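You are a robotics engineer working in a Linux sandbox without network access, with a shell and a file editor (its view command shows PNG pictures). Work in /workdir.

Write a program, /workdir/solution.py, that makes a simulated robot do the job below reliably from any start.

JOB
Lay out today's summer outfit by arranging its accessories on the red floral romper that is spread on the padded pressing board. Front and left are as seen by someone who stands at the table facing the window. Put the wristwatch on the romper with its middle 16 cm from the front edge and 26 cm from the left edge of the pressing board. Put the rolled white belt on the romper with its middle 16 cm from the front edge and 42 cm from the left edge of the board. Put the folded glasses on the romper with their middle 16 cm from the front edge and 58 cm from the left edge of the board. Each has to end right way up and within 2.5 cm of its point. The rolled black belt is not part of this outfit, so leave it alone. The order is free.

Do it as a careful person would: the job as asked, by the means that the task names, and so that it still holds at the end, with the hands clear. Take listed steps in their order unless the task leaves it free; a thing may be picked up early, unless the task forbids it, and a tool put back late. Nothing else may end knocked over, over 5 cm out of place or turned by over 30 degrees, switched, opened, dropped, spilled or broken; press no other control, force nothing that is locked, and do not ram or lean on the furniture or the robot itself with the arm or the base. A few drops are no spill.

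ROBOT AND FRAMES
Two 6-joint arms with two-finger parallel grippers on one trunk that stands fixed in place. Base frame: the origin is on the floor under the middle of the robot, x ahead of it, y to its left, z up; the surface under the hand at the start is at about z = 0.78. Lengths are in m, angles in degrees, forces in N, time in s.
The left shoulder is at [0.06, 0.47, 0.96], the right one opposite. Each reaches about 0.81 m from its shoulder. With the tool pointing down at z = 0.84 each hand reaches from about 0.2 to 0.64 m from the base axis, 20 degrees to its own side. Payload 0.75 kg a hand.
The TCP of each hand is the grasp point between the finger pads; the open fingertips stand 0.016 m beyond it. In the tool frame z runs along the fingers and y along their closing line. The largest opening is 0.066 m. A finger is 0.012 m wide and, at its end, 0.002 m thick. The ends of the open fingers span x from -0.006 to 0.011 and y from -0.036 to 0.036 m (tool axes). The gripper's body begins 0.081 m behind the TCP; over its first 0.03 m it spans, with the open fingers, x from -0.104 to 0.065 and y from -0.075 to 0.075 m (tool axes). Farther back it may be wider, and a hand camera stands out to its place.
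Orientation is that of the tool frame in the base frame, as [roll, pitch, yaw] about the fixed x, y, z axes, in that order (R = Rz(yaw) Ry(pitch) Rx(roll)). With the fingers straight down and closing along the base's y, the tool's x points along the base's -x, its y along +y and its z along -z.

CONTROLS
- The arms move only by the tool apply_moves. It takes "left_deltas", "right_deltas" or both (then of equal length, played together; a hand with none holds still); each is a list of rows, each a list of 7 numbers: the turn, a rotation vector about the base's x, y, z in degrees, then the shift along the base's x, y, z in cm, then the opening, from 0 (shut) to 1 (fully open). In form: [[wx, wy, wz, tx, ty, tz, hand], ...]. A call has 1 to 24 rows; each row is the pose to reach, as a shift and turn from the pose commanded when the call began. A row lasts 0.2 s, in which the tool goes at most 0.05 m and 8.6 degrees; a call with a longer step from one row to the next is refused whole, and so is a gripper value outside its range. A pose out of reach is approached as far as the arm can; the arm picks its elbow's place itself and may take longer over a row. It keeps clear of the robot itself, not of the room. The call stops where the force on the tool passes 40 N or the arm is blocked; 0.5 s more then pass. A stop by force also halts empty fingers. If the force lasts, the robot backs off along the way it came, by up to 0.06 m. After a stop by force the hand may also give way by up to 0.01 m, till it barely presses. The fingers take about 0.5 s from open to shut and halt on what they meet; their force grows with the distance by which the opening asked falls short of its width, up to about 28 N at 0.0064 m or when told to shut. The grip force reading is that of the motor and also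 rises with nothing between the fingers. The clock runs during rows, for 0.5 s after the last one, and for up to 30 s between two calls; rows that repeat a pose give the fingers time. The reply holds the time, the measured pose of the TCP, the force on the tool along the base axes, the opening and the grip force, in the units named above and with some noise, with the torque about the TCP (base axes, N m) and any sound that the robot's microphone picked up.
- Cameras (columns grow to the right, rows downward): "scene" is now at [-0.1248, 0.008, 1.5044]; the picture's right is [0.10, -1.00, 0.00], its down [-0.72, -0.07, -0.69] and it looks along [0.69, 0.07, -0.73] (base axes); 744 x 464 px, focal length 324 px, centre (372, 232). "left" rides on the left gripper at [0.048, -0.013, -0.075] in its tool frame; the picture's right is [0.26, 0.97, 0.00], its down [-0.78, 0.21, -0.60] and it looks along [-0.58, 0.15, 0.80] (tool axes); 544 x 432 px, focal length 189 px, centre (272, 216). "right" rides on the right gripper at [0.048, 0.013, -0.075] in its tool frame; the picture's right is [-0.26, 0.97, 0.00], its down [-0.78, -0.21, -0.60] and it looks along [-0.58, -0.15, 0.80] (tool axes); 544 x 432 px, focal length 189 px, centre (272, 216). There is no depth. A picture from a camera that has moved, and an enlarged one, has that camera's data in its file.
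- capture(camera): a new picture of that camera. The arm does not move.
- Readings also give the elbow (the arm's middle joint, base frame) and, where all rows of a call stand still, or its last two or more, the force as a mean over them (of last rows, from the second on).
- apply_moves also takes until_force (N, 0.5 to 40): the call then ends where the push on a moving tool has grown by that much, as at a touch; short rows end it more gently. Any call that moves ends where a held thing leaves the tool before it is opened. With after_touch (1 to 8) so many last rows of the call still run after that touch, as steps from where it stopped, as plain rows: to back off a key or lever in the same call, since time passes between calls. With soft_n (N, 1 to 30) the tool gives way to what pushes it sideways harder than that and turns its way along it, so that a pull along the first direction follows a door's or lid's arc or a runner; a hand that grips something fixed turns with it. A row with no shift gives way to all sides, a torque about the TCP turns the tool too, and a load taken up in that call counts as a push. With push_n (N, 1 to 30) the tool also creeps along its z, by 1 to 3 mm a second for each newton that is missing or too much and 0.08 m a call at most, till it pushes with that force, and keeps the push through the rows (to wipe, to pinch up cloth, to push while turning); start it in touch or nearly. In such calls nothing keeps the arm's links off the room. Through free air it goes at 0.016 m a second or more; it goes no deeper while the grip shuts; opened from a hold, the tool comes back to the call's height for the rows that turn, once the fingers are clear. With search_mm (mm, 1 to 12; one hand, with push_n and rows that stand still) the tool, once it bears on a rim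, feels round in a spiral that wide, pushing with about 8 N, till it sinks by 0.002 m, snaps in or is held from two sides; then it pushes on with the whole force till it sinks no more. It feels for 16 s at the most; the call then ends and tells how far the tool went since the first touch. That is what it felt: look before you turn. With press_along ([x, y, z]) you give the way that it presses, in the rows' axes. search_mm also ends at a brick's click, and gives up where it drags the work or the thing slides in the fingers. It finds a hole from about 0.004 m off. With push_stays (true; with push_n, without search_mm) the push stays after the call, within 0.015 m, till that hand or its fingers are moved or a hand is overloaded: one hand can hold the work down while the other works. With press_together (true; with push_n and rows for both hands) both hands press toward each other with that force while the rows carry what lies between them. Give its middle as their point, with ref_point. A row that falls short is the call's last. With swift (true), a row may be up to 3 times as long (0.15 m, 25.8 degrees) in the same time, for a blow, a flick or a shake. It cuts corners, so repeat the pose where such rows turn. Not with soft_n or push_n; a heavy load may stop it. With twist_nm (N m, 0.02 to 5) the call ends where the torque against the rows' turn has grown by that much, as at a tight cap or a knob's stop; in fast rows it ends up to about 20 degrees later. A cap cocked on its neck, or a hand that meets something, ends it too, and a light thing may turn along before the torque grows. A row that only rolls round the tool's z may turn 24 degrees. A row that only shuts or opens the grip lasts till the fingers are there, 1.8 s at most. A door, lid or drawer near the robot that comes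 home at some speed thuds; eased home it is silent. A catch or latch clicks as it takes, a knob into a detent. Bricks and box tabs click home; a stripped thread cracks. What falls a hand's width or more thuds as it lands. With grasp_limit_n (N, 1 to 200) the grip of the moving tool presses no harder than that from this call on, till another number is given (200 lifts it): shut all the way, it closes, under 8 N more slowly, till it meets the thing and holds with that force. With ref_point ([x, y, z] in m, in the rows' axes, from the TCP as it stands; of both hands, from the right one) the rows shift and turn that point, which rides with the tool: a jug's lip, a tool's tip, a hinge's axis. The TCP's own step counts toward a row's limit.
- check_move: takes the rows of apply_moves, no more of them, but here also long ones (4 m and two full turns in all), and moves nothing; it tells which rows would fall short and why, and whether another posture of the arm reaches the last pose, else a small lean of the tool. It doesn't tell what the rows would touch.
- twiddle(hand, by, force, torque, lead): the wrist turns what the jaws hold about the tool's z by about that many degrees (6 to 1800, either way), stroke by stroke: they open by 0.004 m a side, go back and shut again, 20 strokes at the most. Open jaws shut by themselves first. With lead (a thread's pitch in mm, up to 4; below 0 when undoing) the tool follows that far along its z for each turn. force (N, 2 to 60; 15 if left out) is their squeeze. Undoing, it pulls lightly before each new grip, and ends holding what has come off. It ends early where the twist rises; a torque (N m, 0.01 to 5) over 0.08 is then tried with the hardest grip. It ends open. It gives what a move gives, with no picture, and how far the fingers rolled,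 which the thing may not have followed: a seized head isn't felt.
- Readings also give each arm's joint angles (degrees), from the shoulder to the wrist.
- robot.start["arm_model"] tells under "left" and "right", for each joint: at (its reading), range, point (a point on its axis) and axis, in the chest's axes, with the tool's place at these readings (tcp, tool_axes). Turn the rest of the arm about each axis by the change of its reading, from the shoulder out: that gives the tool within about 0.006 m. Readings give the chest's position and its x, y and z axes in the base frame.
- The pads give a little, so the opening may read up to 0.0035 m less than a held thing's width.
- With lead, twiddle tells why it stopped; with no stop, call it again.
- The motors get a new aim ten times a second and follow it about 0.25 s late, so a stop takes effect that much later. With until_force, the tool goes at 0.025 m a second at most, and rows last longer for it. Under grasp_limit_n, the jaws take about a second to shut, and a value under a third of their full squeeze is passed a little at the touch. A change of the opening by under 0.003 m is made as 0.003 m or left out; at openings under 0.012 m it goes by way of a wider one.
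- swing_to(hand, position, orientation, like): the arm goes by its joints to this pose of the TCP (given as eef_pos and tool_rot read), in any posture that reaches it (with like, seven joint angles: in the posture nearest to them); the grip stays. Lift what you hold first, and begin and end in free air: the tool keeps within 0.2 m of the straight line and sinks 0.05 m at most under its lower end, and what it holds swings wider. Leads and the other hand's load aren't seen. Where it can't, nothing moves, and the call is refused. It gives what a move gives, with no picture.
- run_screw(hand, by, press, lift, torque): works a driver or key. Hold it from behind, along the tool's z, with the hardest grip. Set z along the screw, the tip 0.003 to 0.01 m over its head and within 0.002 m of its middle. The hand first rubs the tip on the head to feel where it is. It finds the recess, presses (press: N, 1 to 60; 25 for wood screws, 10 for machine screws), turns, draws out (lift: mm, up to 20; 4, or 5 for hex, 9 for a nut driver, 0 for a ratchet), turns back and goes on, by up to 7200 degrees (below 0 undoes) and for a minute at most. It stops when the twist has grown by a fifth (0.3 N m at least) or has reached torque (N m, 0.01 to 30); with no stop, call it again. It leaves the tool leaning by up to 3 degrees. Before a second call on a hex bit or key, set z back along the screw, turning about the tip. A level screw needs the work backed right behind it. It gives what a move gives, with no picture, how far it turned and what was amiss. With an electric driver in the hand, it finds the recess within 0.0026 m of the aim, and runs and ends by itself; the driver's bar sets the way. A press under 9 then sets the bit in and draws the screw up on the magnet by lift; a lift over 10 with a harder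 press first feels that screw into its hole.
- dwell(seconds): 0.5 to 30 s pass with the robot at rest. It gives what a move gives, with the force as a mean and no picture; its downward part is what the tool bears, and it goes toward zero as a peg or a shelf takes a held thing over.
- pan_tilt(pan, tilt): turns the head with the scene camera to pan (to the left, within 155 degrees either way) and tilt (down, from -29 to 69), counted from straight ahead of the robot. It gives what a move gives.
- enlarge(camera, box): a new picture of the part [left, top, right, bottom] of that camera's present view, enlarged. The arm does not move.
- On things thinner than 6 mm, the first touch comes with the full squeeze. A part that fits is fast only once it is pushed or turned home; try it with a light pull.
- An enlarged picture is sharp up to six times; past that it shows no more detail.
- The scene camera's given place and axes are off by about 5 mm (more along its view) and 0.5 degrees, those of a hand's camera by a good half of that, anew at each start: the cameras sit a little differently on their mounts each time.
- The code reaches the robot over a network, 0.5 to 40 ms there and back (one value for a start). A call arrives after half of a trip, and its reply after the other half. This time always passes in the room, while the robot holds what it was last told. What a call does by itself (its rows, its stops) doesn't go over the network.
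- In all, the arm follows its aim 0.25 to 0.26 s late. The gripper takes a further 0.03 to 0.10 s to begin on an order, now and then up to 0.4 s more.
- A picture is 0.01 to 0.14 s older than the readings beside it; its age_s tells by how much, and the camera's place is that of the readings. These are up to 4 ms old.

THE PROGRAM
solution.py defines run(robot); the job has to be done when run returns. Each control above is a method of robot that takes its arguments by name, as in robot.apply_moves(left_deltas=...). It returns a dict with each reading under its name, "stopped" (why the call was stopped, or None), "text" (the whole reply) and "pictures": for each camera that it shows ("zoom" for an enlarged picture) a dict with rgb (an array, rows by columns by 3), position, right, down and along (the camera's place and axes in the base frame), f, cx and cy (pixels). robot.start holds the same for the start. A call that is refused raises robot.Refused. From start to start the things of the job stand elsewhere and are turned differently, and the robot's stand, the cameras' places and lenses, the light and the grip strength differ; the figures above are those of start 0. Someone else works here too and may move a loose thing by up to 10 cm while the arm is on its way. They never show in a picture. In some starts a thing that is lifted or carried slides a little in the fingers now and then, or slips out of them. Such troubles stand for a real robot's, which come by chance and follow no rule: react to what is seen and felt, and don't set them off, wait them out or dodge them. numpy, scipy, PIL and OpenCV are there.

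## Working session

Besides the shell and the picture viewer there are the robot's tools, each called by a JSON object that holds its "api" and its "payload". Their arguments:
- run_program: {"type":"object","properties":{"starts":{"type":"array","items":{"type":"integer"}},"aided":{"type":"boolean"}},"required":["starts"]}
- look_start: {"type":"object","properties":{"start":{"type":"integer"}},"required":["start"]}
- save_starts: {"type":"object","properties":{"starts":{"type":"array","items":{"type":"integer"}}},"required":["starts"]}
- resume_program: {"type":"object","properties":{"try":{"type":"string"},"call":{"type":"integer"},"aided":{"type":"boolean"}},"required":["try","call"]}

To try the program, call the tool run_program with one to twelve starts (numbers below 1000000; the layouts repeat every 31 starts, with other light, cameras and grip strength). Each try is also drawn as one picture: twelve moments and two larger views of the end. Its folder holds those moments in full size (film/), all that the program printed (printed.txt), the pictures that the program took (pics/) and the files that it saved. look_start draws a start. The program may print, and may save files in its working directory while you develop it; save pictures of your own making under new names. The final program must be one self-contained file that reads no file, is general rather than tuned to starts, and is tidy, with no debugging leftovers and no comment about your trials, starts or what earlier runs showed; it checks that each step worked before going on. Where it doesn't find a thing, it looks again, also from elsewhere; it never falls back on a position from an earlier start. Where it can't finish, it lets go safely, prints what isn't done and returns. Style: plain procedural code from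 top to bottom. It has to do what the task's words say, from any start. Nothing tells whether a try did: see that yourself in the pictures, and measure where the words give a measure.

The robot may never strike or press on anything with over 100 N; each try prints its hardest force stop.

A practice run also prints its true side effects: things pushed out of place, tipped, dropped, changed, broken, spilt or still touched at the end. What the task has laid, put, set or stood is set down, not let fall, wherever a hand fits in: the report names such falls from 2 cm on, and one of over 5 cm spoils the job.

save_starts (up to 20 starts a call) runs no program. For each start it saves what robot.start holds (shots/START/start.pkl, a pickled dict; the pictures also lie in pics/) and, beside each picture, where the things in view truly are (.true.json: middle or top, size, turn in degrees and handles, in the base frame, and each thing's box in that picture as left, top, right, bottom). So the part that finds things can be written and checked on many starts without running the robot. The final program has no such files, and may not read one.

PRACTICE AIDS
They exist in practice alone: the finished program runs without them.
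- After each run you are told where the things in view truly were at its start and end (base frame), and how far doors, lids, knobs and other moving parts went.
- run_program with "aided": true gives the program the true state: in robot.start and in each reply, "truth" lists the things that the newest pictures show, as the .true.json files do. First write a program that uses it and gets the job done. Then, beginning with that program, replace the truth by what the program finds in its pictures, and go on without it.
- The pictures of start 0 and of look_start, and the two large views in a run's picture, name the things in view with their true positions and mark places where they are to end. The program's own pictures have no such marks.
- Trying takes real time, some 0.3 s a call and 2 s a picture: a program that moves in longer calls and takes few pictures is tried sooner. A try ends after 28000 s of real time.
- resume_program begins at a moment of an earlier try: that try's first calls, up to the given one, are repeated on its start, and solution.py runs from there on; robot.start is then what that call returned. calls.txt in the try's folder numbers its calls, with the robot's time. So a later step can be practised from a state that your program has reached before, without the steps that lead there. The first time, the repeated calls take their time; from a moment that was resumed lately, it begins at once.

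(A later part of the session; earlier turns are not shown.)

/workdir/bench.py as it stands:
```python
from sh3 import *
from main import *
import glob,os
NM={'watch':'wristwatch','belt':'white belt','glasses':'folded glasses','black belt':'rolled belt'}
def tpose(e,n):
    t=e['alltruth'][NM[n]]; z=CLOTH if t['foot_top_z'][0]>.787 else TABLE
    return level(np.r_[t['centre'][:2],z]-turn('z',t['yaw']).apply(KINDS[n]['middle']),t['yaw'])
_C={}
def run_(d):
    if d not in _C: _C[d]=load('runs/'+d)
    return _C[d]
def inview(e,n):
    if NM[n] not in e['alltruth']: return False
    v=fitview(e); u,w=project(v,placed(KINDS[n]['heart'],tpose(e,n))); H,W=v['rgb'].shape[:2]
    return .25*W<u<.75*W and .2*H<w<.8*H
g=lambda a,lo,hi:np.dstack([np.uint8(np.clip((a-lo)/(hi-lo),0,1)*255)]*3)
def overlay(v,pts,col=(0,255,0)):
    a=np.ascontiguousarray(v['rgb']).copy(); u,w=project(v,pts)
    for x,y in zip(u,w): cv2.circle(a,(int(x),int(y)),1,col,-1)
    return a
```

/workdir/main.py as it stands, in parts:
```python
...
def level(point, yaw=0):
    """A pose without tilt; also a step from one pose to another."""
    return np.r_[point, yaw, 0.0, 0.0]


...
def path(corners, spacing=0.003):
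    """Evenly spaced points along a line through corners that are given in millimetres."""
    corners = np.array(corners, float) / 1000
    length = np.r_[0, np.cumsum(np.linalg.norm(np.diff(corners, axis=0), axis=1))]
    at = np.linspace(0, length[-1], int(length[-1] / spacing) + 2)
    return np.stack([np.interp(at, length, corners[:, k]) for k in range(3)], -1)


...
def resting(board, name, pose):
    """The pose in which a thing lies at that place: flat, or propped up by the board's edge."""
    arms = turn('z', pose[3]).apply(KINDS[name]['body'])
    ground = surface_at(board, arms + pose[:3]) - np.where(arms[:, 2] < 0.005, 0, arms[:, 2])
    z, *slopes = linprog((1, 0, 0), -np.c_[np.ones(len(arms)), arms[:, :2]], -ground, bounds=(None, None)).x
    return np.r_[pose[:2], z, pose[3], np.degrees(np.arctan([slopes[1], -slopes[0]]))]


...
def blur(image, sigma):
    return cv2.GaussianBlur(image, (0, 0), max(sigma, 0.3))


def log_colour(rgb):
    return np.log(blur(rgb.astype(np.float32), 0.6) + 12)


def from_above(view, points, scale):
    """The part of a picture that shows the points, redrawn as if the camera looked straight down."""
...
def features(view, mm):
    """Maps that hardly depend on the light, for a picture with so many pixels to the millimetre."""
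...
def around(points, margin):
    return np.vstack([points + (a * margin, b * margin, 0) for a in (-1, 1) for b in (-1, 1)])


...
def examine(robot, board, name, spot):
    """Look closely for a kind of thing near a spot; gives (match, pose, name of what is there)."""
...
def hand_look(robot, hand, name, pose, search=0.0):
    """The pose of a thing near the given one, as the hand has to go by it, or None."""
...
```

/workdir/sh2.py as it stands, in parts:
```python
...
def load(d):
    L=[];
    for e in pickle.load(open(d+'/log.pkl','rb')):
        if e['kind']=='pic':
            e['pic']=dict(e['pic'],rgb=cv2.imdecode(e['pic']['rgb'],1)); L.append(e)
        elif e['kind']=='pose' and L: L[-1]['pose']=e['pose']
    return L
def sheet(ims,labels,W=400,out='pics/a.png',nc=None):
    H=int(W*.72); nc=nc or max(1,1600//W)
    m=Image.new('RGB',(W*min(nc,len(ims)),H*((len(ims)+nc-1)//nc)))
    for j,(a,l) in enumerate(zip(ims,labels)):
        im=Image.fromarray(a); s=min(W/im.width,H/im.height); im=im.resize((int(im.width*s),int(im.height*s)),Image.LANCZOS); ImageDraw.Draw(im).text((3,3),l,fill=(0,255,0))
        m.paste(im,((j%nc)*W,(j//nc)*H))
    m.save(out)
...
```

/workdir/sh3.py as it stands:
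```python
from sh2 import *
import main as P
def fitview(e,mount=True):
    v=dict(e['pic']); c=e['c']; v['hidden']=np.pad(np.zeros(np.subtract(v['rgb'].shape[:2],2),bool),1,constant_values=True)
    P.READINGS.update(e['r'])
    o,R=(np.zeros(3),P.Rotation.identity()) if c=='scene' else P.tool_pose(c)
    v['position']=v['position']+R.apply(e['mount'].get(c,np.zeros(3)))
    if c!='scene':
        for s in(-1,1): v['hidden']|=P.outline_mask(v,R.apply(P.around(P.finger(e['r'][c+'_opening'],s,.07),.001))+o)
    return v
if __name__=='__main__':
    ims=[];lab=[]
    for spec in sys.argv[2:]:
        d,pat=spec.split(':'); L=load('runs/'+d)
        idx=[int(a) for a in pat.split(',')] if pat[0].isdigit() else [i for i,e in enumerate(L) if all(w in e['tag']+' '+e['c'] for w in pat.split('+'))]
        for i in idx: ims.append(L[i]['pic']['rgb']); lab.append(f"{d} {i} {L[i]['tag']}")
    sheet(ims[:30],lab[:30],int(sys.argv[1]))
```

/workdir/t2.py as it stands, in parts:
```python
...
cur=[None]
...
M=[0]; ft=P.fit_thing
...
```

View /workdir/start0/pics/000_scene.png

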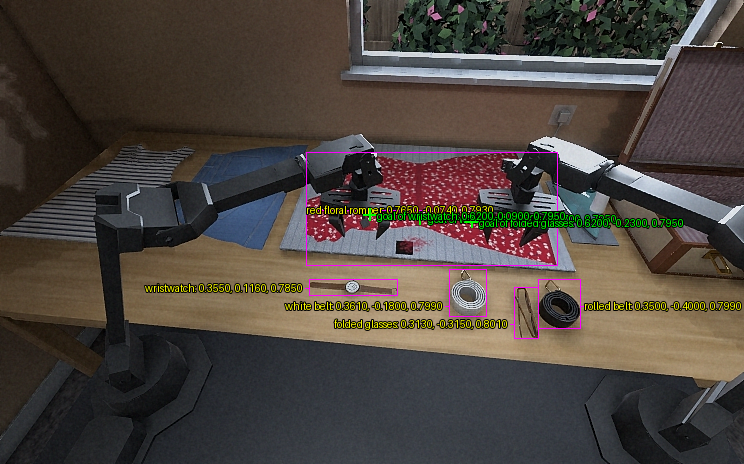

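```bash
cd /workdir && grep -h "^    #.* cmd " runs/009_*/log.txt runs/010_*/log.txt | sed 's/.* j6 [-0-9.]* //' | sort | uniq -c | sort -rn | head -20; for r in 009_start0 009_start8 010_start6; do echo == $r; grep -A7 "^carrying" runs/$r/log.txt | cut -c1-190; done | head -130
```

```text
   1299  
      1 stopped in row 6 (right hand): the held thing left the tool; the commanded pose is now the measured one 
      1 stopped in row 5 (right hand): the held thing left the tool; the commanded pose is now the measured one 
      1 stopped in row 2 (left hand): the held thing left the tool; the commanded pose is now the measured one 
      1 stopped in row 1 (right hand): the held thing left the tool; the commanded pose is now the measured one 
      1 stopped in row 1 (right hand): the force on the tool passed its limit at 40 N (the readings are from after the stop); the commanded pose is now the measured one 
      1 stopped in row 1 (left hand): the held thing left the tool; the commanded pose is now the measured one 
      1 stopped in row 1 (left hand): the force on the tool passed its limit at 40 N (the readings are from after the stop); the commanded pose is now the measured one 
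== 009_start0
carrying_height: 0.816
    #44 t44 l cmd [ 1.9 -0.7 33.2] got [-3.1  0.7 19.9] at [0.4378, 0.1684, 0.8297] F[-1.2, -1.0, -9.1] o 0.0386 j6 46.2  
    #45 t45 l cmd [ 5.  -1.4 13.3] got [ 3.8 -1.5 11.8] at [0.4416, 0.1669, 0.8415] F[1.0, -0.7, -8.6] o 0.0386 j6 46.2  
    #46 t48 l cmd [193.8 -73.5   1.5] got [197.8 -72.7  17. ] at [0.6394, 0.0942, 0.8585] F[-21.4, 14.6, 1.2] o 0.0386 j6 33.5  
    #47 t48 l cmd [ -4.   -0.8 -15.5] got [ -3.5  -5.3 -11.6] at [0.6359, 0.0889, 0.8469] F[1.9, -1.7, 4.7] o 0.0386 j6 33.3  
    #48 t49 l cmd [-0.5  4.5 -3.9] got [-1.6  5.  -9.3] at [0.6343, 0.0939, 0.8376] F[7.7, -5.4, 3.1] o 0.0386 j6 32.2  
    #49 t50 l cmd [ 1.1 -0.5  5.4] got [-0.3  0.7 -0.2] at [0.634, 0.0946, 0.8374] F[-17.7, 9.5, 0.1] o 0.0386 j6 32.8  
> set_down left watch
--
carrying_height: 0.816
    #89 t85 r cmd [-2.3 -1.1 35.7] got [-5.6 -5.4 22.3] at [0.3385, -0.2055, 0.8455] F[-0.6, -3.3, -10.8] o 0.0325 j6 35.3  
    #90 t86 r cmd [ 3.3  4.3 13.4] got [ 3.5  4.1 13.4] at [0.342, -0.2014, 0.8589] F[-1.4, -2.6, -12.1] o 0.0325 j6 36.1  
    #91 t89 r cmd [271.1 105.2  -0. ] got [271.2 110.3   2.4] at [0.6132, -0.0911, 0.8613] F[-25.6, -19.8, -2.1] o 0.0325 j6 52.2  
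    #92 t90 r cmd [-0.1 -5.1 -2.4] got [ 2.4 -2.9  0.2] at [0.6156, -0.094, 0.8615] F[5.3, 3.9, 2.1] o 0.0325 j6 52.7  
    #93 t91 r cmd [-2.5 -2.2 -2.6] got [-2.3 -5.  -8.4] at [0.6133, -0.099, 0.8531] F[13.8, 9.7, 1.8] o 0.0325 j6 52.7  
    #94 t91 r cmd [-0.2  2.8  5.8] got [-1.8  1.5 -1.8] at [0.6115, -0.0975, 0.8513] F[14.9, 11.0, -1.4] o 0.0325 j6 52.5  
> set_down right belt
--
carrying_height: 0.816
    #129 t124 r cmd [-1.1 -0.4 35. ] got [-6.2 -6.1 24.2] at [0.3076, -0.3072, 0.8442] F[-0.6, -3.1, -10.0] o 0.0392 j6 48.0  
    #130 t124 r cmd [ 5.1  5.7 10.8] got [ 4.6  5.1 10.4] at [0.3122, -0.3021, 0.8546] F[-2.0, -2.7, -10.5] o 0.0392 j6 48.8  
    #131 t128 r cmd [311.4  86.4   0.4] got [310.5  90.7   2.5] at [0.6227, -0.2114, 0.8571] F[-23.0, -15.4, 0.8] o 0.0392 j6 61.9  
    #132 t129 r cmd [ 0.9 -4.3 -2.1] got [ 2.1 -2.6 -2.6] at [0.6248, -0.214, 0.8545] F[-24.5, -15.8, 0.3] o 0.0392 j6 62.5  
> set_down right glasses
    #133 t130 r cmd [-1.2 -1.7 -5. ] got [ 1.8 -2.9 -0.6] at [0.6266, -0.2169, 0.8539] F[0.2, 0.2, 4.0] o 0.0392 j6 62.6  
    #134 t131 r cmd [-3.   1.2 -5. ] got [-2.9  0.2 -7.9] at [0.6237, -0.2167, 0.846] F[9.3, 5.3, 3.6] o 0.0392 j6 61.7  
== 009_start8
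carrying_height: 0.816
    #32 t28 l cmd [ 3.8  1.2 31.9] got [ 0.9  1.9 23.9] at [0.3395, 0.1919, 0.8277] F[-1.9, -0.5, -9.5] o 0.0331 j6 40.2  
    #33 t29 l cmd [ 2.9 -0.7  8. ] got [ 3.9 -1.   8.4] at [0.3434, 0.1909, 0.8361] F[-1.7, -1.4, -10.1] o 0.0331 j6 40.3  
    #34 t33 l cmd [ 286.7 -116.    -0.4] got [ 289.9 -114.1    3.2] at [0.6333, 0.0768, 0.8393] F[-20.4, 11.7, 3.0] o 0.0331 j6 27.4  
    #35 t34 l cmd [-3.2 -1.9 -3.6] got [-3.4 -4.7 -2.7] at [0.6299, 0.0721, 0.8366] F[-21.6, 10.6, 3.1] o 0.0331 j6 28.8  
> set_down left watch
    #36 t34 l cmd [ 0.2  2.8 -5. ] got [ 0.8  0.9 -1. ] at [0.6307, 0.073, 0.8356] F[4.5, -2.5, 4.9] o 0.0331 j6 28.3  
    #37 t35 l cmd [-0.6  1.9 -5. ] got [ 0.   1.6 -4.7] at [0.6307, 0.0746, 0.8309] F[4.5, -1.9, 4.0] o 0.0331 j6 27.6  
--
carrying_height: 0.816
    #94 t91 r cmd [ 2.6 -2.  33.6] got [-1.9 -7.6 11.6] at [0.3373, -0.1335, 0.8326] F[-0.3, -0.6, -11.9] o 0.0342 j6 35.1  
    #95 t92 r cmd [ 4.5  5.6 22. ] got [ 6.4  7.6 23.2] at [0.3437, -0.1259, 0.8558] F[0.6, -0.1, -8.5] o 0.0349 j6 36.2  
    #96 t93 r cmd [278.2  30.6  -1.2] got [4.3 1.1 3.4] at [0.348, -0.1248, 0.8592] F[-0.5, -0.5, 0.2] o 0.0 j6 36.2 stopped in row 1 (right hand): the held thing left the tool; the commande
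> set_down right belt
    #97 pic 31 {'camera': 'right', 'box': [117, 0, 544, 199]}
> park right
    #98 t95 r cmd [-28.8 -34.5  80.8] got [-27.1 -31.8  76.2] at [0.3209, -0.1566, 0.9354] F[7.7, 11.9, -3.2] o 0.0 j6 46.2  
--
carrying_height: 0.816
    #120 t117 r cmd [ 3.2 -2.5 33.2] got [-2.6 -7.7 11.1] at [0.3709, -0.143, 0.8324] F[2.0, 4.7, -9.7] o 0.0324 j6 34.9  
    #121 t118 r cmd [ 5.8  5.2 22.1] got [ 5.9  4.9 20.1] at [0.3768, -0.1381, 0.8525] F[0.6, 0.0, -11.3] o 0.0324 j6 34.9  
    #122 t120 r cmd [250.3  46.7   2. ] got [115.4  26.2  19.4] at [0.4922, -0.1119, 0.8719] F[-2.6, -2.8, -0.1] o 0.0 j6 35.8 stopped in row 6 (right hand): the held thing left the tool; th
> set_down right belt
    #123 pic 39 {'camera': 'right', 'box': [107, 0, 544, 200]}
> park right
    #124 t121 r cmd [-43.2 -35.8  68.1] got [-39.9 -32.8  60.4] at [0.4523, -0.1447, 0.9323] F[10.7, 10.6, -3.0] o 0.0 j6 40.5  
--
carrying_height: 0.816
    #162 t158 r cmd [ 0.7 -1.1 38.6] got [-3.7 -6.2 27.6] at [0.3045, -0.2842, 0.8342] F[0.2, -1.0, -10.1] o 0.04 j6 50.9  
    #163 t159 r cmd [ 4.4  5.1 11. ] got [ 3.9  4.7 11.2] at [0.3084, -0.2795, 0.8454] F[-0.3, 0.2, -9.7] o 0.04 j6 51.1  
    #164 t163 r cmd [311.5  53.1  -0.2] got [312.5  59.6   4.2] at [0.6209, -0.2199, 0.8496] F[-19.3, -12.4, 1.2] o 0.0392 j6 58.6  
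    #165 t164 r cmd [-1.  -6.5 -4.4] got [ 1.1 -5.  -2.3] at [0.622, -0.2249, 0.8473] F[3.8, 3.6, 3.8] o 0.0392 j6 58.7  
    #166 t164 r cmd [-2.1 -1.5 -2.1] got [-2.5 -2.6 -5. ] at [0.6195, -0.2275, 0.8423] F[5.9, 4.4, 2.8] o 0.0392 j6 58.6  
    #167 t165 r cmd [0.4 1.1 2.9] got [ 0.  -0.6 -1.6] at [0.6195, -0.2281, 0.8407] F[8.7, 6.9, 3.2] o 0.0392 j6 58.2  
> set_down right glasses
== 010_start6
carrying_height: 0.816
    #35 t34 l cmd [-2.8 -0.2 37.1] got [-4.7  3.8 16.7] at [0.4187, 0.122, 0.8125] F[14.6, -9.3, -9.1] o 0.0393 j6 44.5  
    #36 t36 l cmd [ 1.9 -4.  20.4] got [ 0.8 -0.4 10.8] at [0.4195, 0.1216, 0.8233] F[-5.3, 2.9, -0.5] o 0.0 j6 44.9 stopped in row 2 (left hand): the held thing left the tool; the commanded
> set_down left watch
    #37 pic 15 {'camera': 'left', 'box': [153, 0, 544, 207]}
> park left
    #38 t37 l cmd [-35.9  34.8 116.7] got [-33.5  29.  109.8] at [0.386, 0.1506, 0.9331] F[13.5, -9.5, -3.4] o 0.0 j6 55.3  
    #39 t41 l cmd [-86.  319.4  86.9] got [-86.5 319.2  91.3] at [0.2995, 0.4698, 1.0244] F[0.9, 0.1, -10.0] o 0.0 j6 83.9  
--
carrying_height: 0.816
    #65 t69 l cmd [-1.8 -1.4 32.7] got [-3.4  0.4 17.1] at [0.4208, 0.1228, 0.8163] F[7.0, -4.2, -9.8] o 0.0384 j6 44.3  
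    #66 t70 l cmd [ 1.6 -1.8 15.6] got [ 2.3 -2.7 18.1] at [0.4231, 0.1201, 0.8344] F[-4.6, 2.5, -0.4] o 0.0 j6 44.4 stopped in row 1 (left hand): the held thing left the tool; the commanded
> set_down left watch
    #67 pic 24 {'camera': 'left', 'box': [95, 0, 544, 185]}
> park left
    #68 t72 l cmd [-36.3  35.  105.6] got [-31.4  31.1  98.2] at [0.3917, 0.1512, 0.9326] F[14.1, -8.7, -3.7] o 0.0 j6 52.9  
    #69 t76 l cmd [-91.7 318.8  87.4] got [-95.1 319.2  96.5] at [0.2966, 0.4704, 1.0291] F[1.8, -1.8, -10.3] o 0.0 j6 85.2  
--
carrying_height: 0.816
    #117 t131 l cmd [-0.4  0.2 37.1] got [-6.4  5.8  9.5] at [0.4141, 0.1227, 0.8056] F[-2.1, 0.2, -10.3] o 0.0385 j6 43.8  
    #118 t132 l cmd [ 6.  -5.6 27.6] got [ 7.1 -5.1 28.9] at [0.4212, 0.1176, 0.8345] F[2.7, -2.4, -8.8] o 0.0385 j6 43.8  
    #119 t133 l cmd [46.5 -6.1 -0.3] got [ 47.8 -11.2  20.2] at [0.469, 0.1064, 0.8547] F[-16.0, 9.9, 2.4] o 0.0525 j6 40.7  
DROP watch at 0.468
    #120 t134 l cmd [ 0.  0. 40.] got [-0.8  2.4 17.7] at [0.4682, 0.1088, 0.8724] F[-0.7, -1.4, -9.0] o 0.0143 j6 44.5  
    #121 t135 l cmd [0. 0. 0.] got [ 0.  -0.6  1.5] at [0.4682, 0.1082, 0.8739] F[5.0, -3.9, -6.5] o 0.0 j6 44.5  
> set_down left watch
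--
carrying_height: 0.816
    #143 t161 r cmd [-1.8 -1.4 36.4] got [-4.2 -6.8 24.1] at [0.2865, -0.1629, 0.8456] F[-0.1, -0.4, -10.8] o 0.0328 j6 41.8  
    #144 t162 r cmd [ 2.4  5.4 12.3] got [ 3.   4.6 12.4] at [0.2895, -0.1583, 0.858] F[0.5, 0.1, -9.2] o 0.0328 j6 41.9  
    #145 t164 r cmd [169.5  34.9  -0. ] got [88.8 22.3 10.5] at [0.3783, -0.136, 0.8685] F[-1.0, -1.2, -1.4] o 0.0 j6 37.2 stopped in row 5 (right hand): the held thing left the tool; the co
DROP belt at 0.459
    #146 t165 r cmd [ 0.  0. 40.] got [-0.9 -0.9 27.1] at [0.3774, -0.1369, 0.8956] F[0.2, 0.1, -8.3] o 0.0 j6 42.4  
    #147 t166 r cmd [0. 0. 0.] got [0.3 0.6 1. ] at [0.3777, -0.1363, 0.8966] F[0.5, 0.1, -9.1] o 0.0 j6 42.6  
> set_down right belt
--
carrying_height: 0.816
    #174 t195 r cmd [-2.6 -0.8 36.4] got [-4.7 -6.4 20.7] at [0.3075, -0.1728, 0.8423] F[3.2, 5.9, -9.5] o 0.0328 j6 64.6  
    #175 t196 r cmd [ 2.1  5.6 15.7] got [ 2.2  5.7 13.5] at [0.3097, -0.1671, 0.8558] F[0.5, -0.2, -11.7] o 0.0328 j6 65.9  
    #176 t200 r cmd [307.3  86.6   2.2] got [305.6  90.2   7.2] at [0.6153, -0.0769, 0.863] F[-24.5, -17.9, -1.7] o 0.0322 j6 59.5  
    #177 t200 r cmd [ 1.7 -3.6 -5. ] got [  2.2  -4.9 -17.5] at [0.6175, -0.0818, 0.8455] F[17.7, 13.3, -1.3] o 0.0322 j6 56.7  
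    #178 t201 r cmd [-0.5  1.3 12.5] got [-2.6 -0.8 -3.5] at [0.6149, -0.0826, 0.842] F[29.8, 22.6, -6.0] o 0.0322 j6 55.5  
    #179 t202 r cmd [ 2.1  2.1 16. ] got [ 1.   2.6 12.8] at [0.6159, -0.08, 0.8548] F[9.4, 7.2, -7.4] o 0.0322 j6 55.1  
> set_down right belt
--
carrying_height: 0.816
    #225 t244 r cmd [-4.7 -2.3 35.1] got [-7.6 -7.  23.2] at [0.3393, -0.2595, 0.8421] F[0.5, -2.1, -8.7] o 0.0393 j6 49.2  
    #226 t245 r cmd [ 2.9  4.7 11.9] got [ 2.4  4.5 12.6] at [0.3417, -0.255, 0.8547] F[0.1, -0.6, -9.3] o 0.0393 j6 49.7  
    #227 t246 r cmd [75.  11.2 -0.2] got [74.1 15.2 10.4] at [0.4158, -0.2398, 0.8651] F[-9.7, -7.4, 2.7] o 0.0532 j6 46.8  
DROP glasses at 0.417
    #228 t247 r cmd [ 0.  0. 40.] got [ 0.3 -0.5 24.5] at [0.4161, -0.2403, 0.8896] F[0.9, 0.1, -7.9] o 0.0293 j6 51.5  
    #229 t248 r cmd [0. 0. 0.] got [ 1.1 -0.2  2.4] at [0.4172, -0.2405, 0.892] F[4.9, 6.4, -5.3] o 0.0 j6 51.6  
> set_down right glasses
```

```bash
cd /workdir && grep -B5 -A4 "passed its limit" runs/009_*/log.txt runs/010_*/log.txt | cut -c1-210; ls runs/009_start0; cat runs/009_start0/printed.txt | head -30
```

```text
runs/009_start0/log.txt-    #85 t82 r cmd [ 5.   2.2 -2.5] got [ 4.   0.8 -3. ] at [0.3393, -0.2021, 0.8251] F[-8.4, -9.9, 4.9] o 0.054 j6 32.0  
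runs/009_start0/log.txt-    #86 t83 r cmd [ 3.2  1.4 -2.5] got [ 3.9  1.3 -2.5] at [0.3432, -0.2008, 0.8226] F[-8.6, -8.6, 3.6] o 0.054 j6 31.6  
runs/009_start0/log.txt-creep: True left [-1.3  0.1  0.8]
runs/009_start0/log.txt-    #87 pic 29 {'camera': 'right', 'box': [31, 0, 544, 240]}
runs/009_start0/log.txt-hand_look: belt m 1.01 [  0.3387  -0.1727   0.7789 359.8349] change [-0.1 -0.5 -0.5  0. ] vs true [-3.7  6.3 -0.1] yaw -0 tilt 1.0
runs/009_start0/log.txt:    #88 t84 r cmd [0. 0. 0.] got [0.9 0.7 0.6] at [0.3441, -0.2001, 0.8232] F[0.0, 0.8, -0.2] o 0.0325 j6 31.6 stopped in row 1 (right hand): the force on the tool passed its limit at 40
runs/009_start0/log.txt-take: ok width 0.0325 off [-2.3 -1.1 -0.3]
runs/009_start0/log.txt-carrying_height: 0.816
runs/009_start0/log.txt-    #89 t85 r cmd [-2.3 -1.1 35.7] got [-5.6 -5.4 22.3] at [0.3385, -0.2055, 0.8455] F[-0.6, -3.3, -10.8] o 0.0325 j6 35.3  
runs/009_start0/log.txt-    #90 t86 r cmd [ 3.3  4.3 13.4] got [ 3.5  4.1 13.4] at [0.342, -0.2014, 0.8589] F[-1.4, -2.6, -12.1] o 0.0325 j6 36.1  
--
runs/010_start5/log.txt-    #75 t78 l cmd [ 0.  0. 10.] got [-1.7  1.   0. ] at [0.6193, 0.0898, 0.8118] F[-19.1, 11.4, 0.3] o 0.0534 j6 50.7  
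runs/010_start5/log.txt-    #76 t79 l cmd [ 1.7 -1.  10. ] got [ 0.1 -0.3  0.3] at [0.6194, 0.0895, 0.8121] F[6.2, -5.7, -1.2] o 0.0534 j6 50.7  
runs/010_start5/log.txt-    #77 t80 l cmd [ 1.6 -0.7 10. ] got [0.1 0.5 0.9] at [0.6195, 0.09, 0.813] F[18.8, -12.2, -5.0] o 0.0536 j6 51.1  
runs/010_start5/log.txt-    #78 t80 l cmd [ 1.6 -1.2 10. ] got [ 1.4 -0.7  4.7] at [0.6209, 0.0893, 0.8177] F[26.6, -17.3, -5.0] o 0.0536 j6 51.6  
runs/010_start5/log.txt-    #79 t81 l cmd [ 0.2 -0.4 10. ] got [0.4 0.  6.5] at [0.6213, 0.0893, 0.8242] F[20.2, -12.7, -6.1] o 0.0536 j6 52.3  
runs/010_start5/log.txt:    #80 t82 l cmd [-0.2 -0.4 10. ] got [ 1.7 -0.3  4.6] at [0.623, 0.089, 0.8288] F[-12.5, 7.4, -1.1] o 0.0536 j6 52.1 stopped in row 1 (left hand): the force on the tool passed its limi
runs/010_start5/log.txt-creep: False left [-1.9 -0.1  8. ]
runs/010_start5/log.txt-    #81 pic 23 {'camera': 'left', 'box': [152, 0, 544, 223]}
runs/010_start5/log.txt-> park left
runs/010_start5/log.txt-    #82 t83 l cmd [-56.3  38.1 111.2] got [-50.6  35.1  99.6] at [0.5724, 0.1241, 0.9284] F[22.2, -14.9, -0.8] o 0.0536 j6 52.3  
calls.txt
film
film.png
log.pkl
log.txt
pics
printed.txt
solution.py
takes 4 failed 1 ['survey: watch miss 12 belt miss 7 glasses miss 5 missing []']
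```

```bash
cd /workdir && cat > t7.py <<'E'
from bench import *
import main as P
ims=[];lab=[]
for d,pick in (('010_start2',None),('010_start6',None),('010_start1',None),('010_start5',None)):
    L=run_(d)
    last=None
    for i,e in enumerate(L):
        if not e['tag'].endswith('watch') or 'wristwatch' not in e['alltruth']: continue
        t=e['alltruth']['wristwatch']
        if not .44<t['centre'][0]<.52: continue
        key=(e['c']=='scene',)+tuple(np.round(t['centre'],2))
        if key==last or (not inview(e,'watch')): continue
        if any(l.startswith(d) and l.endswith(str(key[0])) for l in lab): continue
        last=key
        print(d,i,e['tag'],t['centre'],t['yaw'],t['tilt'],t['foot_top_z'])
        p=tpose(e,'watch'); sc=2 if e['c']=='scene' else 3
        v=from_above(fitview(e),around(p[None,:3],.15 if sc==2 else .12),sc); M=features(v,sc)
        ims+=[v['rgb'],g(M['odd'],0,1)]; lab+=[f'{d} {i} {key[0]}','']
sheet(ims,lab,400)
E
python t7.py
```

```text
010_start2 15 examine watch [0.458, 0.214, 0.794] 102.0 13 [0.776, 0.811]
010_start2 19 hand_look left watch [0.458, 0.214, 0.794] 102.0 13 [0.776, 0.811]
010_start6 39 after watch [0.444, 0.114, 0.785] 95.0 1 [0.779, 0.791]
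010_start6 40 examine watch [0.444, 0.114, 0.785] 95.0 1 [0.779, 0.791]
```

View /workdir/pics/a.png

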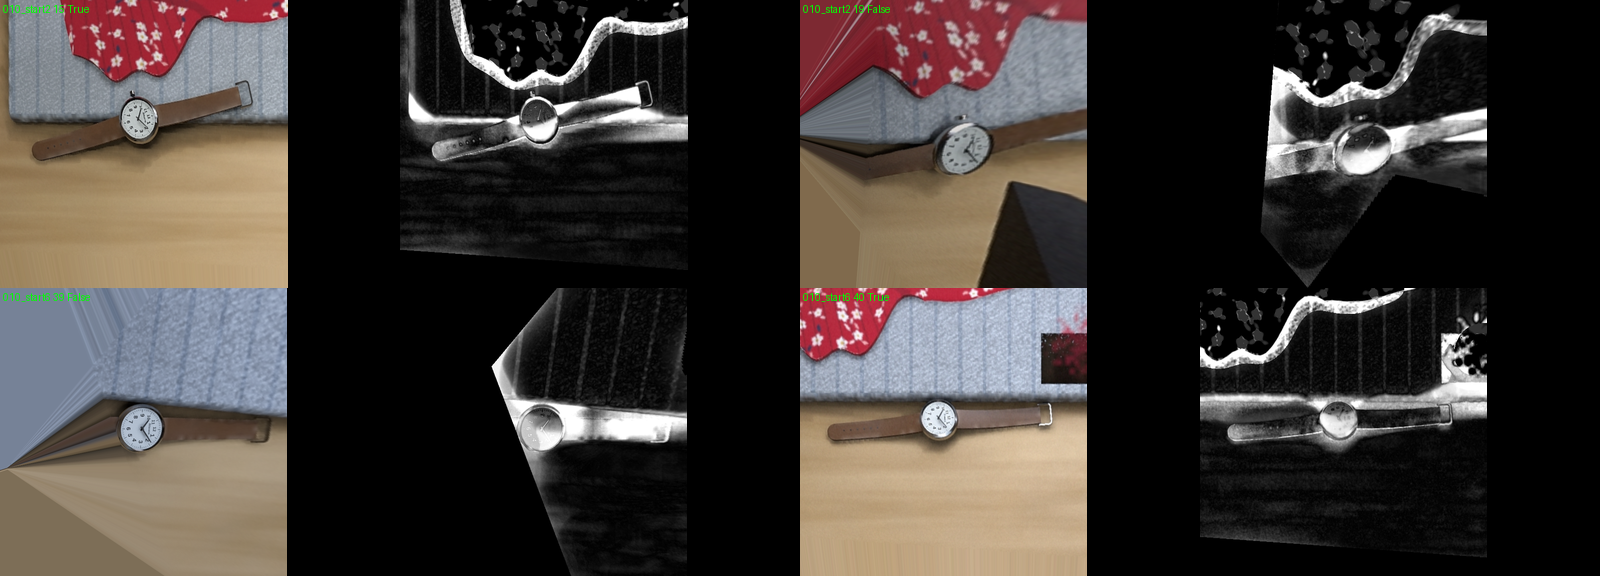

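```bash
cd /workdir && cat > t8.py <<'E'
from bench import *
import main as P
def strapmap(v,mm):
    c=np.log(blur(v['rgb'].astype(np.float32),0.7*mm)+12)
    q=c[...,0]-1.5*c[...,1]+0.5*c[...,2]
    ok=(~v['hidden'])&(q<.2)
    q0=np.median(q[ok]) if ok.any() else 0
    return q,q0
ims=[];lab=[]
for d in sys.argv[1:]:
    L=run_(d); seen=set()
    for i,e in enumerate(L):
        if not e['tag'].endswith('watch') or 'wristwatch' not in e['alltruth']: continue
        t=e['alltruth']['wristwatch']
        key=(e['c']=='scene',int(t['centre'][0]>.44)+int(t['centre'][0]>.55))
        if key in seen or not inview(e,'watch'): continue
        seen.add(key)
        p=tpose(e,'watch'); sc=2 if e['c']=='scene' else 3
        v=from_above(fitview(e),around(p[None,:3],.13 if sc==2 else .1),sc); q,q0=strapmap(v,sc)
        ims+=[v['rgb'],g(q,-.15,.35)]; lab+=[f'{d} {i} {key[0]}',f'{q0:.2f}']
sheet(ims[:48],lab[:48],266)
E
python t8.py 010_start2 010_start6 009_start8 009_start9 009_start0 009_start3
```

```text
(no output)
```

View /workdir/pics/a.png

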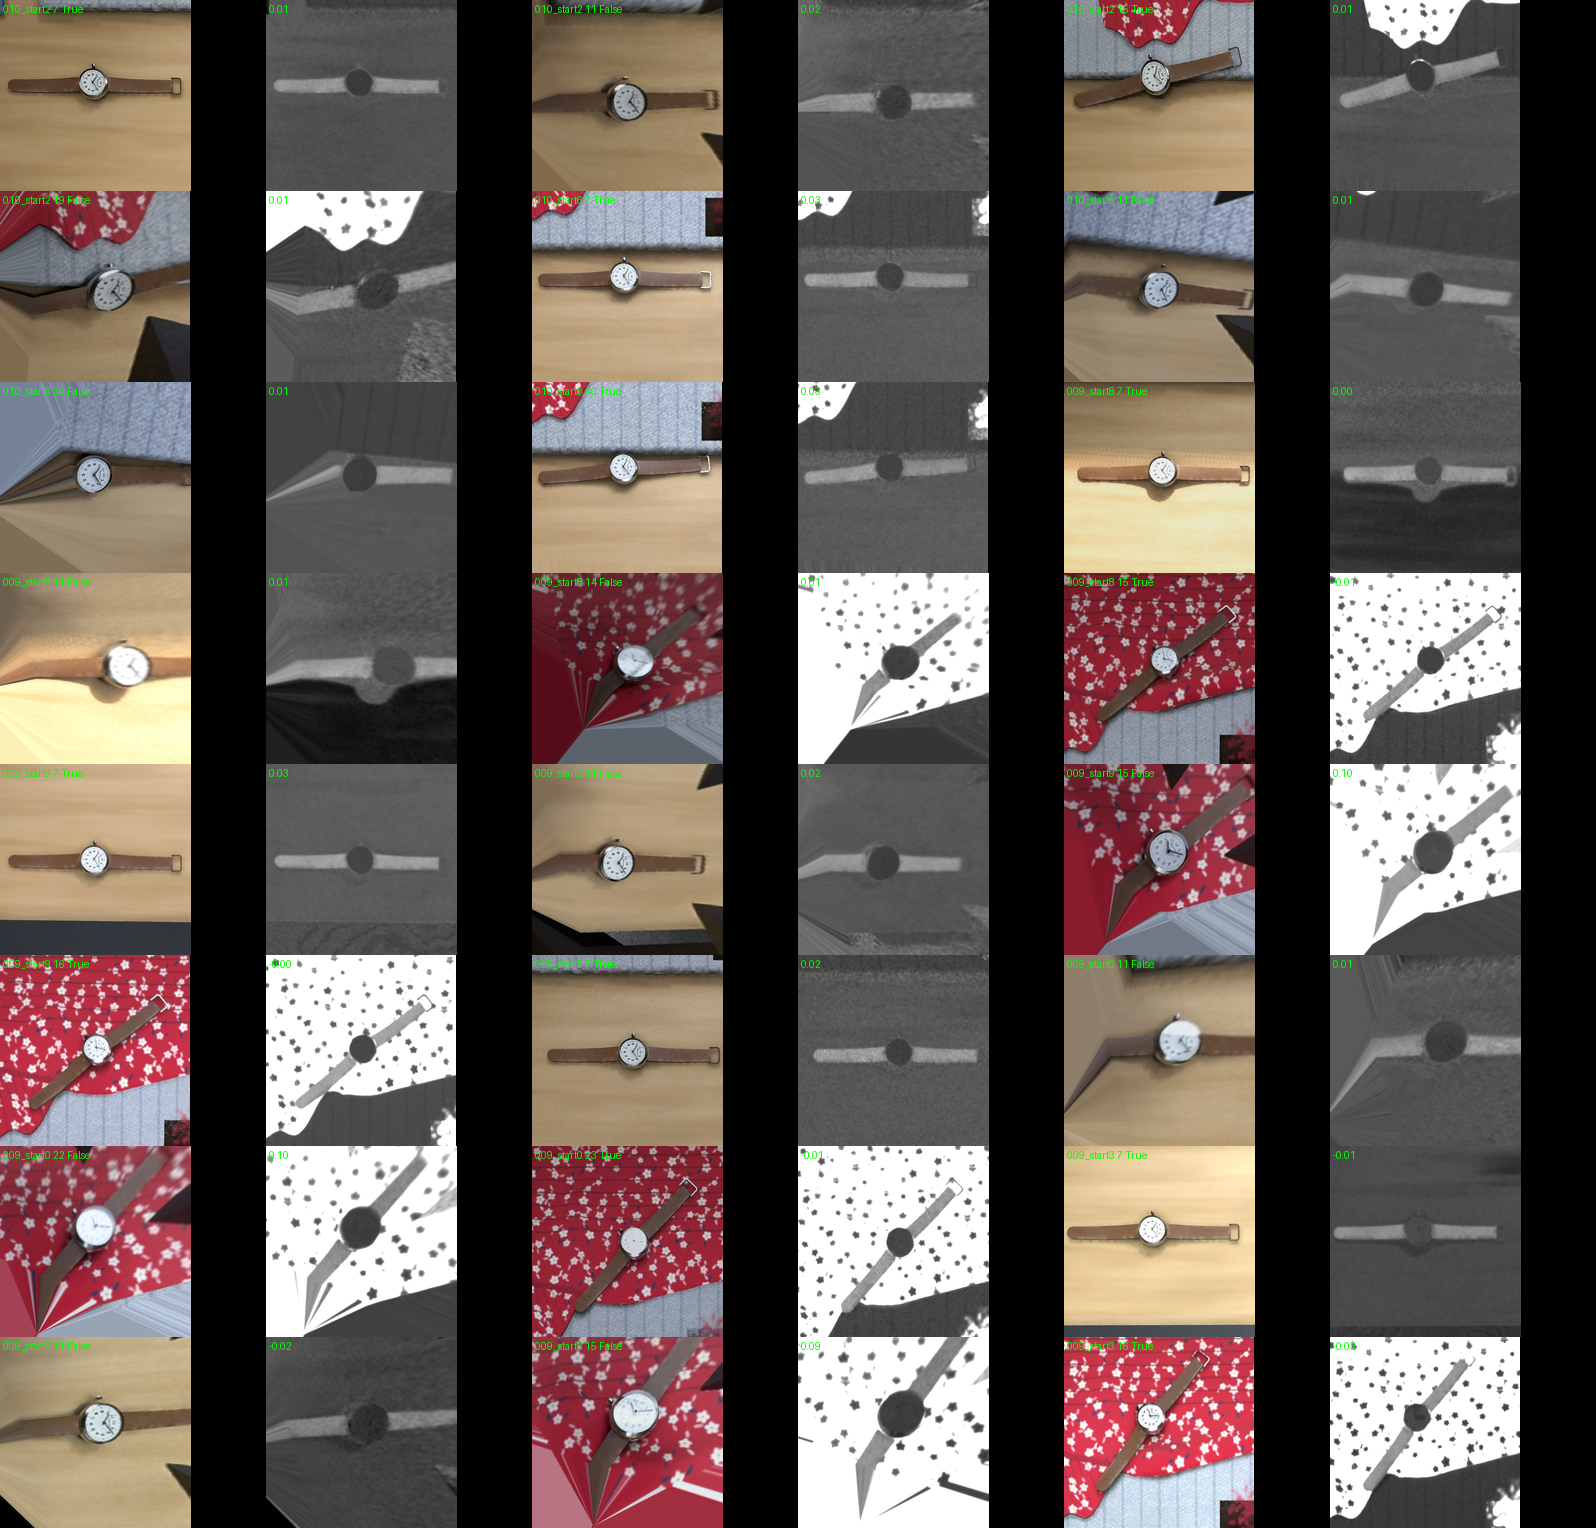

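```bash
cd /workdir && cat > t8.py <<'E'
from bench import *
import main as P
ims=[];lab=[]
for d in sys.argv[1:]:
    L=run_(d); seen=set()
    for i,e in enumerate(L):
        if not e['tag'].endswith('glasses') or NM['glasses'] not in e['alltruth']: continue
        t=e['alltruth'][NM['glasses']]
        key=(e['c']=='scene',int(t['centre'][0]>.39)+int(t['centre'][0]>.55))
        if key in seen or not inview(e,'glasses'): continue
        seen.add(key)
        p=tpose(e,'glasses'); sc=2 if e['c']=='scene' else 3
        v=from_above(fitview(e),around(p[None,:3]+[0,0,.02],.085),sc); c=log_colour(v['rgb']); q=c@(1,-1.5,.5)
        ims+=[v['rgb'],g(q,-.15,.6),g(features(v,sc)['odd'],0,1)]; lab+=[f'{d} {i} {key[0]}','','']
sheet(ims[:48],lab[:48],266)
E
python t8.py 010_start2 010_start1 009_start8 010_start5
```

```text
(no output)
```

View /workdir/pics/a.png

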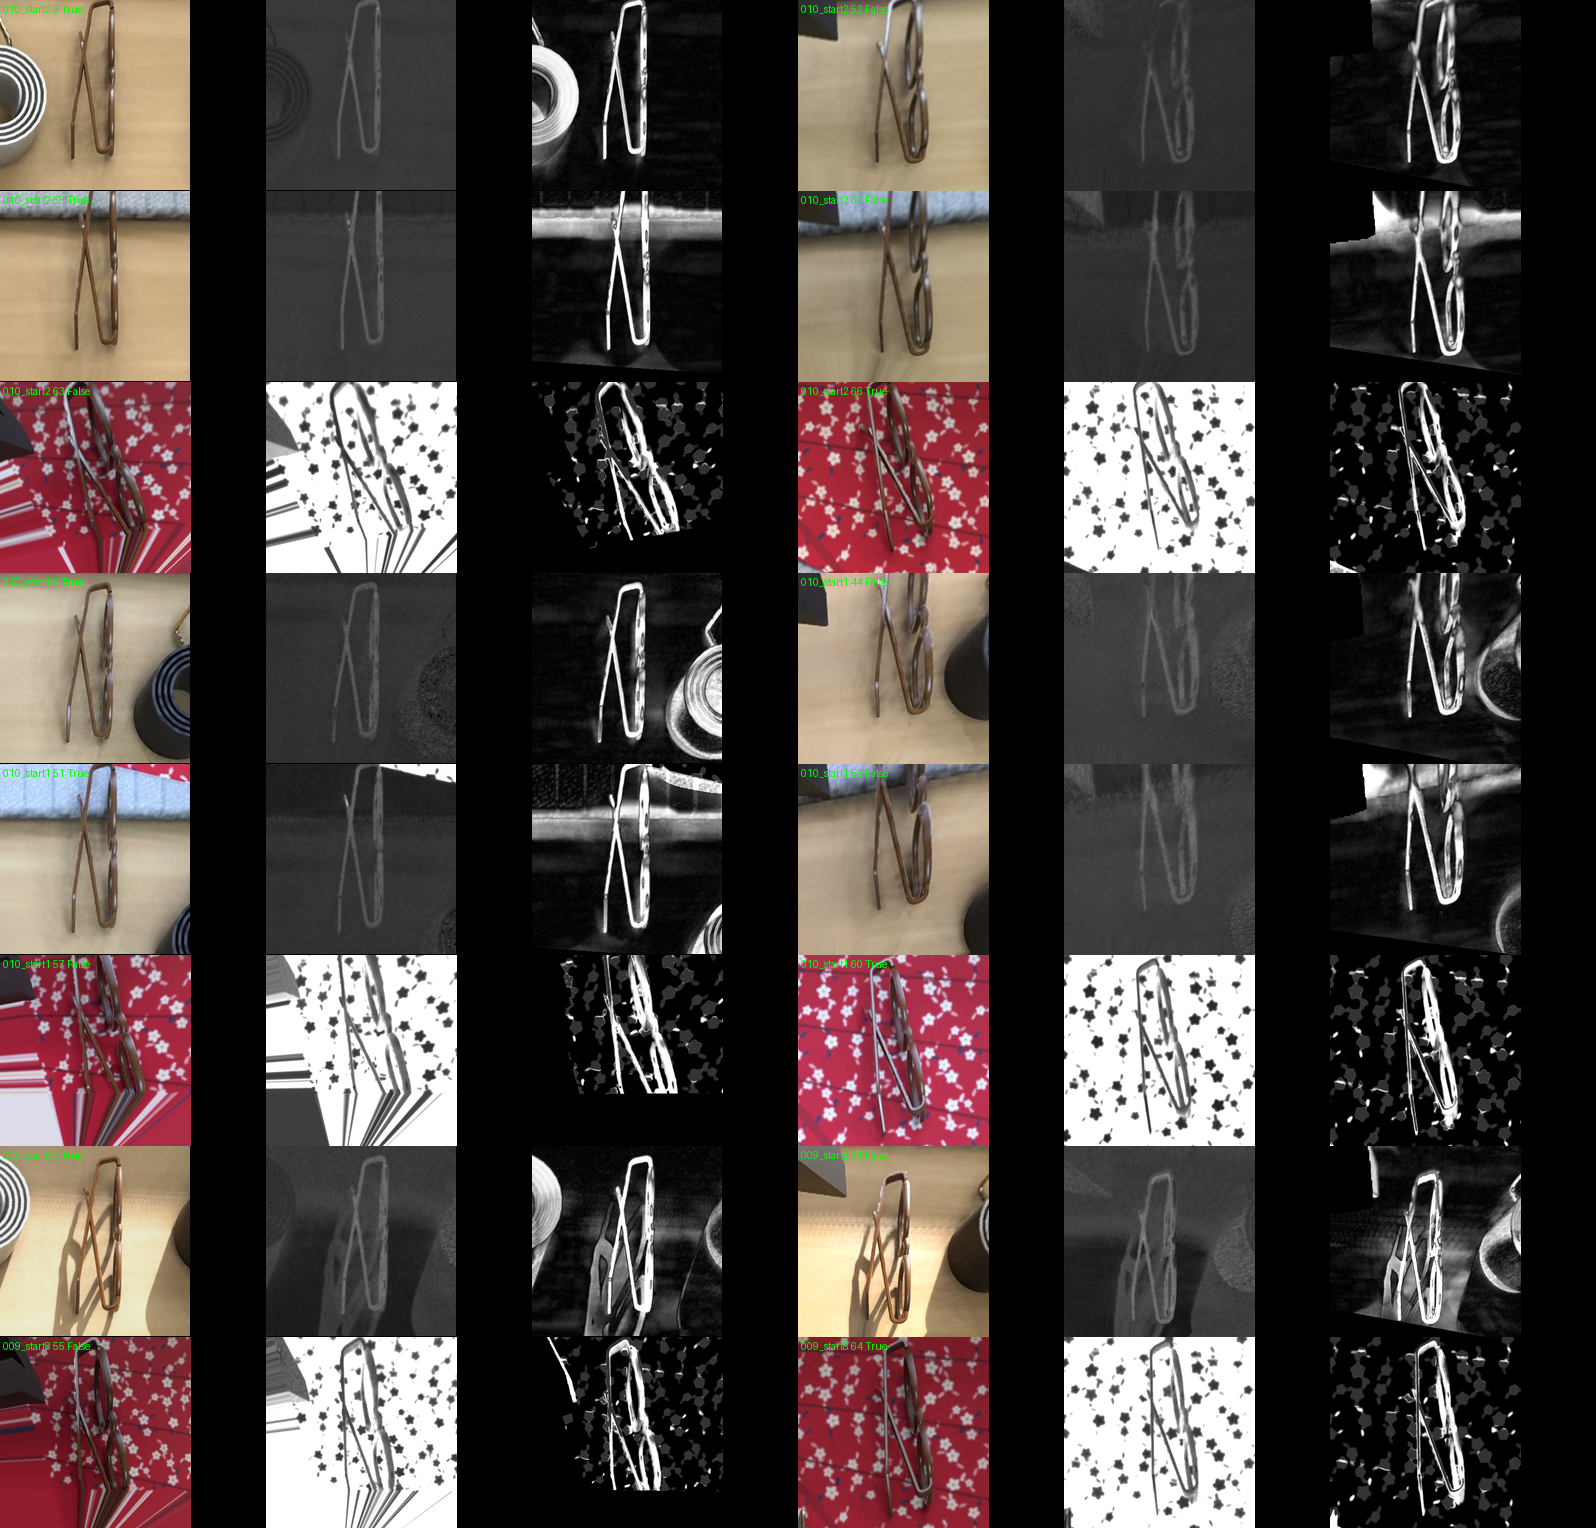

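```bash
cd /workdir && cp main.py main_v3.py && cat > t9.py <<'E'
from t2 import *
import multiprocessing as mp
def one(a):
    d,mode,n=a; out=[]; seen=set()
    for i,e in enumerate(load('runs/'+d)):
        w=e['tag'].split(' ')
        if not e['tag'].endswith(n) or 'black' in e['tag'] or NM[n] not in e['alltruth']: continue
        cur[0]=e; p=tpose(e,n); tilt=e['alltruth'][NM[n]]['tilt']
        if tilt>40: continue
        if mode=='scene' and w[0]=='examine':
            v=fitview(e); H,W=v['rgb'].shape[:2]
            ray=v['along']+v['right']*(W/2-v['cx'])/v['f']+v['down']*(H/2-v['cy'])/v['f']; c=v['position']+ray*(.8-v['position'][2])/ray[2]
            key=tuple(np.round(np.r_[c[:2]/.03,p[:2]/.01]))
            if key in seen: continue
            seen.add(key); dist=np.linalg.norm((c-p[:3])[:2]); there=dist<.035
            if not there and dist<.1: continue
            m,q,nn=P.examine(None,board,n,p+level([.008,-.008,0]) if there else c)
            out.append((d,i,'there' if there else 'none',m,q-p,p))
        if mode=='hand' and w[0]=='hand_look':
            p=resting(board,n,p); q=P.hand_look(None,e['c'],n,p+level((.006,-.004,0),4),search=.03)
            out.append((d,i,'there',M[0],np.full(6,np.nan) if q is None else q-p,p))
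    return out
if __name__=='__main__':
    cv2.setNumThreads(1)
    mode=sys.argv[1]
    for n in sys.argv[2].split(','):
        runs=sys.argv[3:] or [os.path.basename(d) for d in sorted(glob.glob('runs/00[789]_*')+glob.glob('runs/01*'))]
        with mp.Pool(2) as pool: R=sum(pool.map(one,[(d,mode,n) for d in runs],1),[])
        per=180 if n=='watch' else 360
        T=[r for r in R if r[2]=='there']; N=[r for r in R if r[2]=='none']
        for r in T: r[4][3]=(r[4][3]+per/2)%per-per/2
        for zone,lo,hi in(('table',0,.40),('edge',.40,.56),('romper',.56,1)):
            Z=[r for r in T if lo<=r[5][0]<hi]
            if not Z: continue
            E=np.array([r[4] for r in Z])*[1000,1000,1000,1,1,1]
            print(mode,n,zone,len(Z),'m pct',np.round(np.percentile([r[3] for r in Z],[0,10,50])*100),'mean',np.nanmean(E,0)[:4],'sd',np.nanstd(E,0)[:4],'max',np.nanmax(abs(E),0)[:4],'lost',np.isnan(E[:,0]).sum())
        for r in sorted(T,key=lambda r:r[3])[:3]+sorted(T,key=lambda r:-abs(np.nan_to_num(r[4][3])))[:2]: print('   ',r[0],r[1],f'{r[3]:.2f}',r[4]*[1000,1000,1000,1,1,1])
        if N: print('  false',len(N),[(r[0],r[1],round(r[3],2)) for r in sorted(N,key=lambda r:-r[3])[:4]])
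E
export OMP_NUM_THREADS=1 OPENBLAS_NUM_THREADS=1; time python t9.py scene watch,glasses; time python t9.py hand watch,glasses
```

```text
scene watch table 19 m pct [68. 74. 80.] mean [-0.3  0.   0.   0.3] sd [5.4 4.4 0.  1. ] max [10.7  8.5  0.   1.8] lost 0
scene watch edge 8 m pct [60. 61. 66.] mean [1.4 0.1 5.7 1. ] sd [6.3 3.9 6.  8.6] max [ 9.5  8.5 14.  13.4] lost 0
scene watch romper 13 m pct [71. 75. 83.] mean [-1.7 -0.7  0.  -1.3] sd [5.8 5.9 0.  1.3] max [10.8  9.9  0.   4.2] lost 0
    010_start6 48 0.60 [ -0.4   2.    9.2  13.4  -0.1 -12.1]
    010_start6 40 0.61 [ -0.4   2.    8.7  13.2  -0.1 -10. ]
    010_start6 32 0.65 [6.8 3.4 0.  2.1 0.  0. ]
    010_start6 48 0.60 [ -0.4   2.    9.2  13.4  -0.1 -12.1]
    010_start6 40 0.61 [ -0.4   2.    8.7  13.2  -0.1 -10. ]
  false 12 [('008_start8', 43, 0.37), ('008_start8', 42, 0.27), ('007_start9', 44, 0.24), ('008_start1', 81, 0.17)]
scene glasses table 24 m pct [46. 50. 67.] mean [-1.5 -0.9  0.  -0.7] sd [7.1 4.2 0.  0.3] max [12.3 10.9  0.   1.3] lost 0
scene glasses edge 1 m pct [67. 67. 67.] mean [ 3.5  0.3  6.8 -1. ] sd [0. 0. 0. 0.] max [3.5 0.3 6.8 1. ] lost 0
scene glasses romper 18 m pct [55. 57. 61.] mean [-3.3 -2.9 -0.  -0.6] sd [9.1 6.  0.  0.6] max [15.9 12.5  0.   1.7] lost 0
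    009_start4 9 0.46 [ 2.3  5.6  0.  -0.3  0.   0. ]
    010_start5 53 0.49 [-9.4  0.1  0.  -0.2  0.   0. ]
    010_start5 50 0.49 [-9.4  0.2  0.  -0.2  0.   0. ]
    008_start9 68 0.58 [-12.1  -6.7  -0.   -1.7   0.    0. ]
    009_start9 43 0.58 [-13.9  -5.9   0.   -1.4   0.    0. ]
  false 29 [('008_start7', 72, 0.38), ('009_start4', 10, 0.38), ('010_start5', 54, 0.36), ('009_start4', 11, 0.34)]
hand watch table 77 m pct [15. 61. 87.] mean [-2.5  2.  -3.4  0.9] sd [3.9 8.  3.8 2.1] max [ 8.8 14.9 11.8  5.2] lost 2
hand watch edge 24 m pct [55. 61. 73.] mean [-2.6  1.6 -2.5 -2.7] sd [4.3 1.9 5.3 3.1] max [ 8.8  5.5 10.1  6.1] lost 0
    008_start9 12 0.15 [nan nan nan nan nan nan]
    008_start9 33 0.26 [nan nan nan nan nan nan]
    008_start8 11 0.45 [ 0.7 -2.6  1.8  0.3  0.   0. ]
    010_start6 11 0.74 [-4.5  3.6 -4.9 -6.1  0.   0. ]
    010_start6 20 0.73 [-5.3  3.  -6.7 -5.8  0.   0. ]
hand glasses table 61 m pct [24. 41. 55.] mean [ 2.8 -1.6  3.1  1.8] sd [7.4 4.  5.5 2. ] max [17.7  8.7 12.1  5.4] lost 3
hand glasses edge 7 m pct [33. 41. 51.] mean [9.4 0.4 9.  3.6] sd [7.2 3.4 2.7 0.6] max [16.9  4.3 13.3  4.1] lost 0
hand glasses romper 2 m pct [58. 58. 58.] mean [ 2.8 -6.7  2.8  0.1] sd [0.  0.2 0.  0. ] max [2.8 6.9 2.8 0.1] lost 0
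    009_start8 54 0.24 [nan nan nan nan nan nan]
    009_start4 49 0.29 [nan nan nan nan nan nan]
    010_start5 61 0.31 [nan nan nan nan nan nan]
    010_start1 45 0.62 [13.9 -0.1  8.9  5.4  0.   0. ]
    008_start1 87 0.62 [13.6  0.2  9.5  5.4  0.   0. ]
real	1m6.599s
user	2m3.703s
sys	0m1.776s

real	1m8.224s
user	2m4.678s
sys	0m1.414s
```

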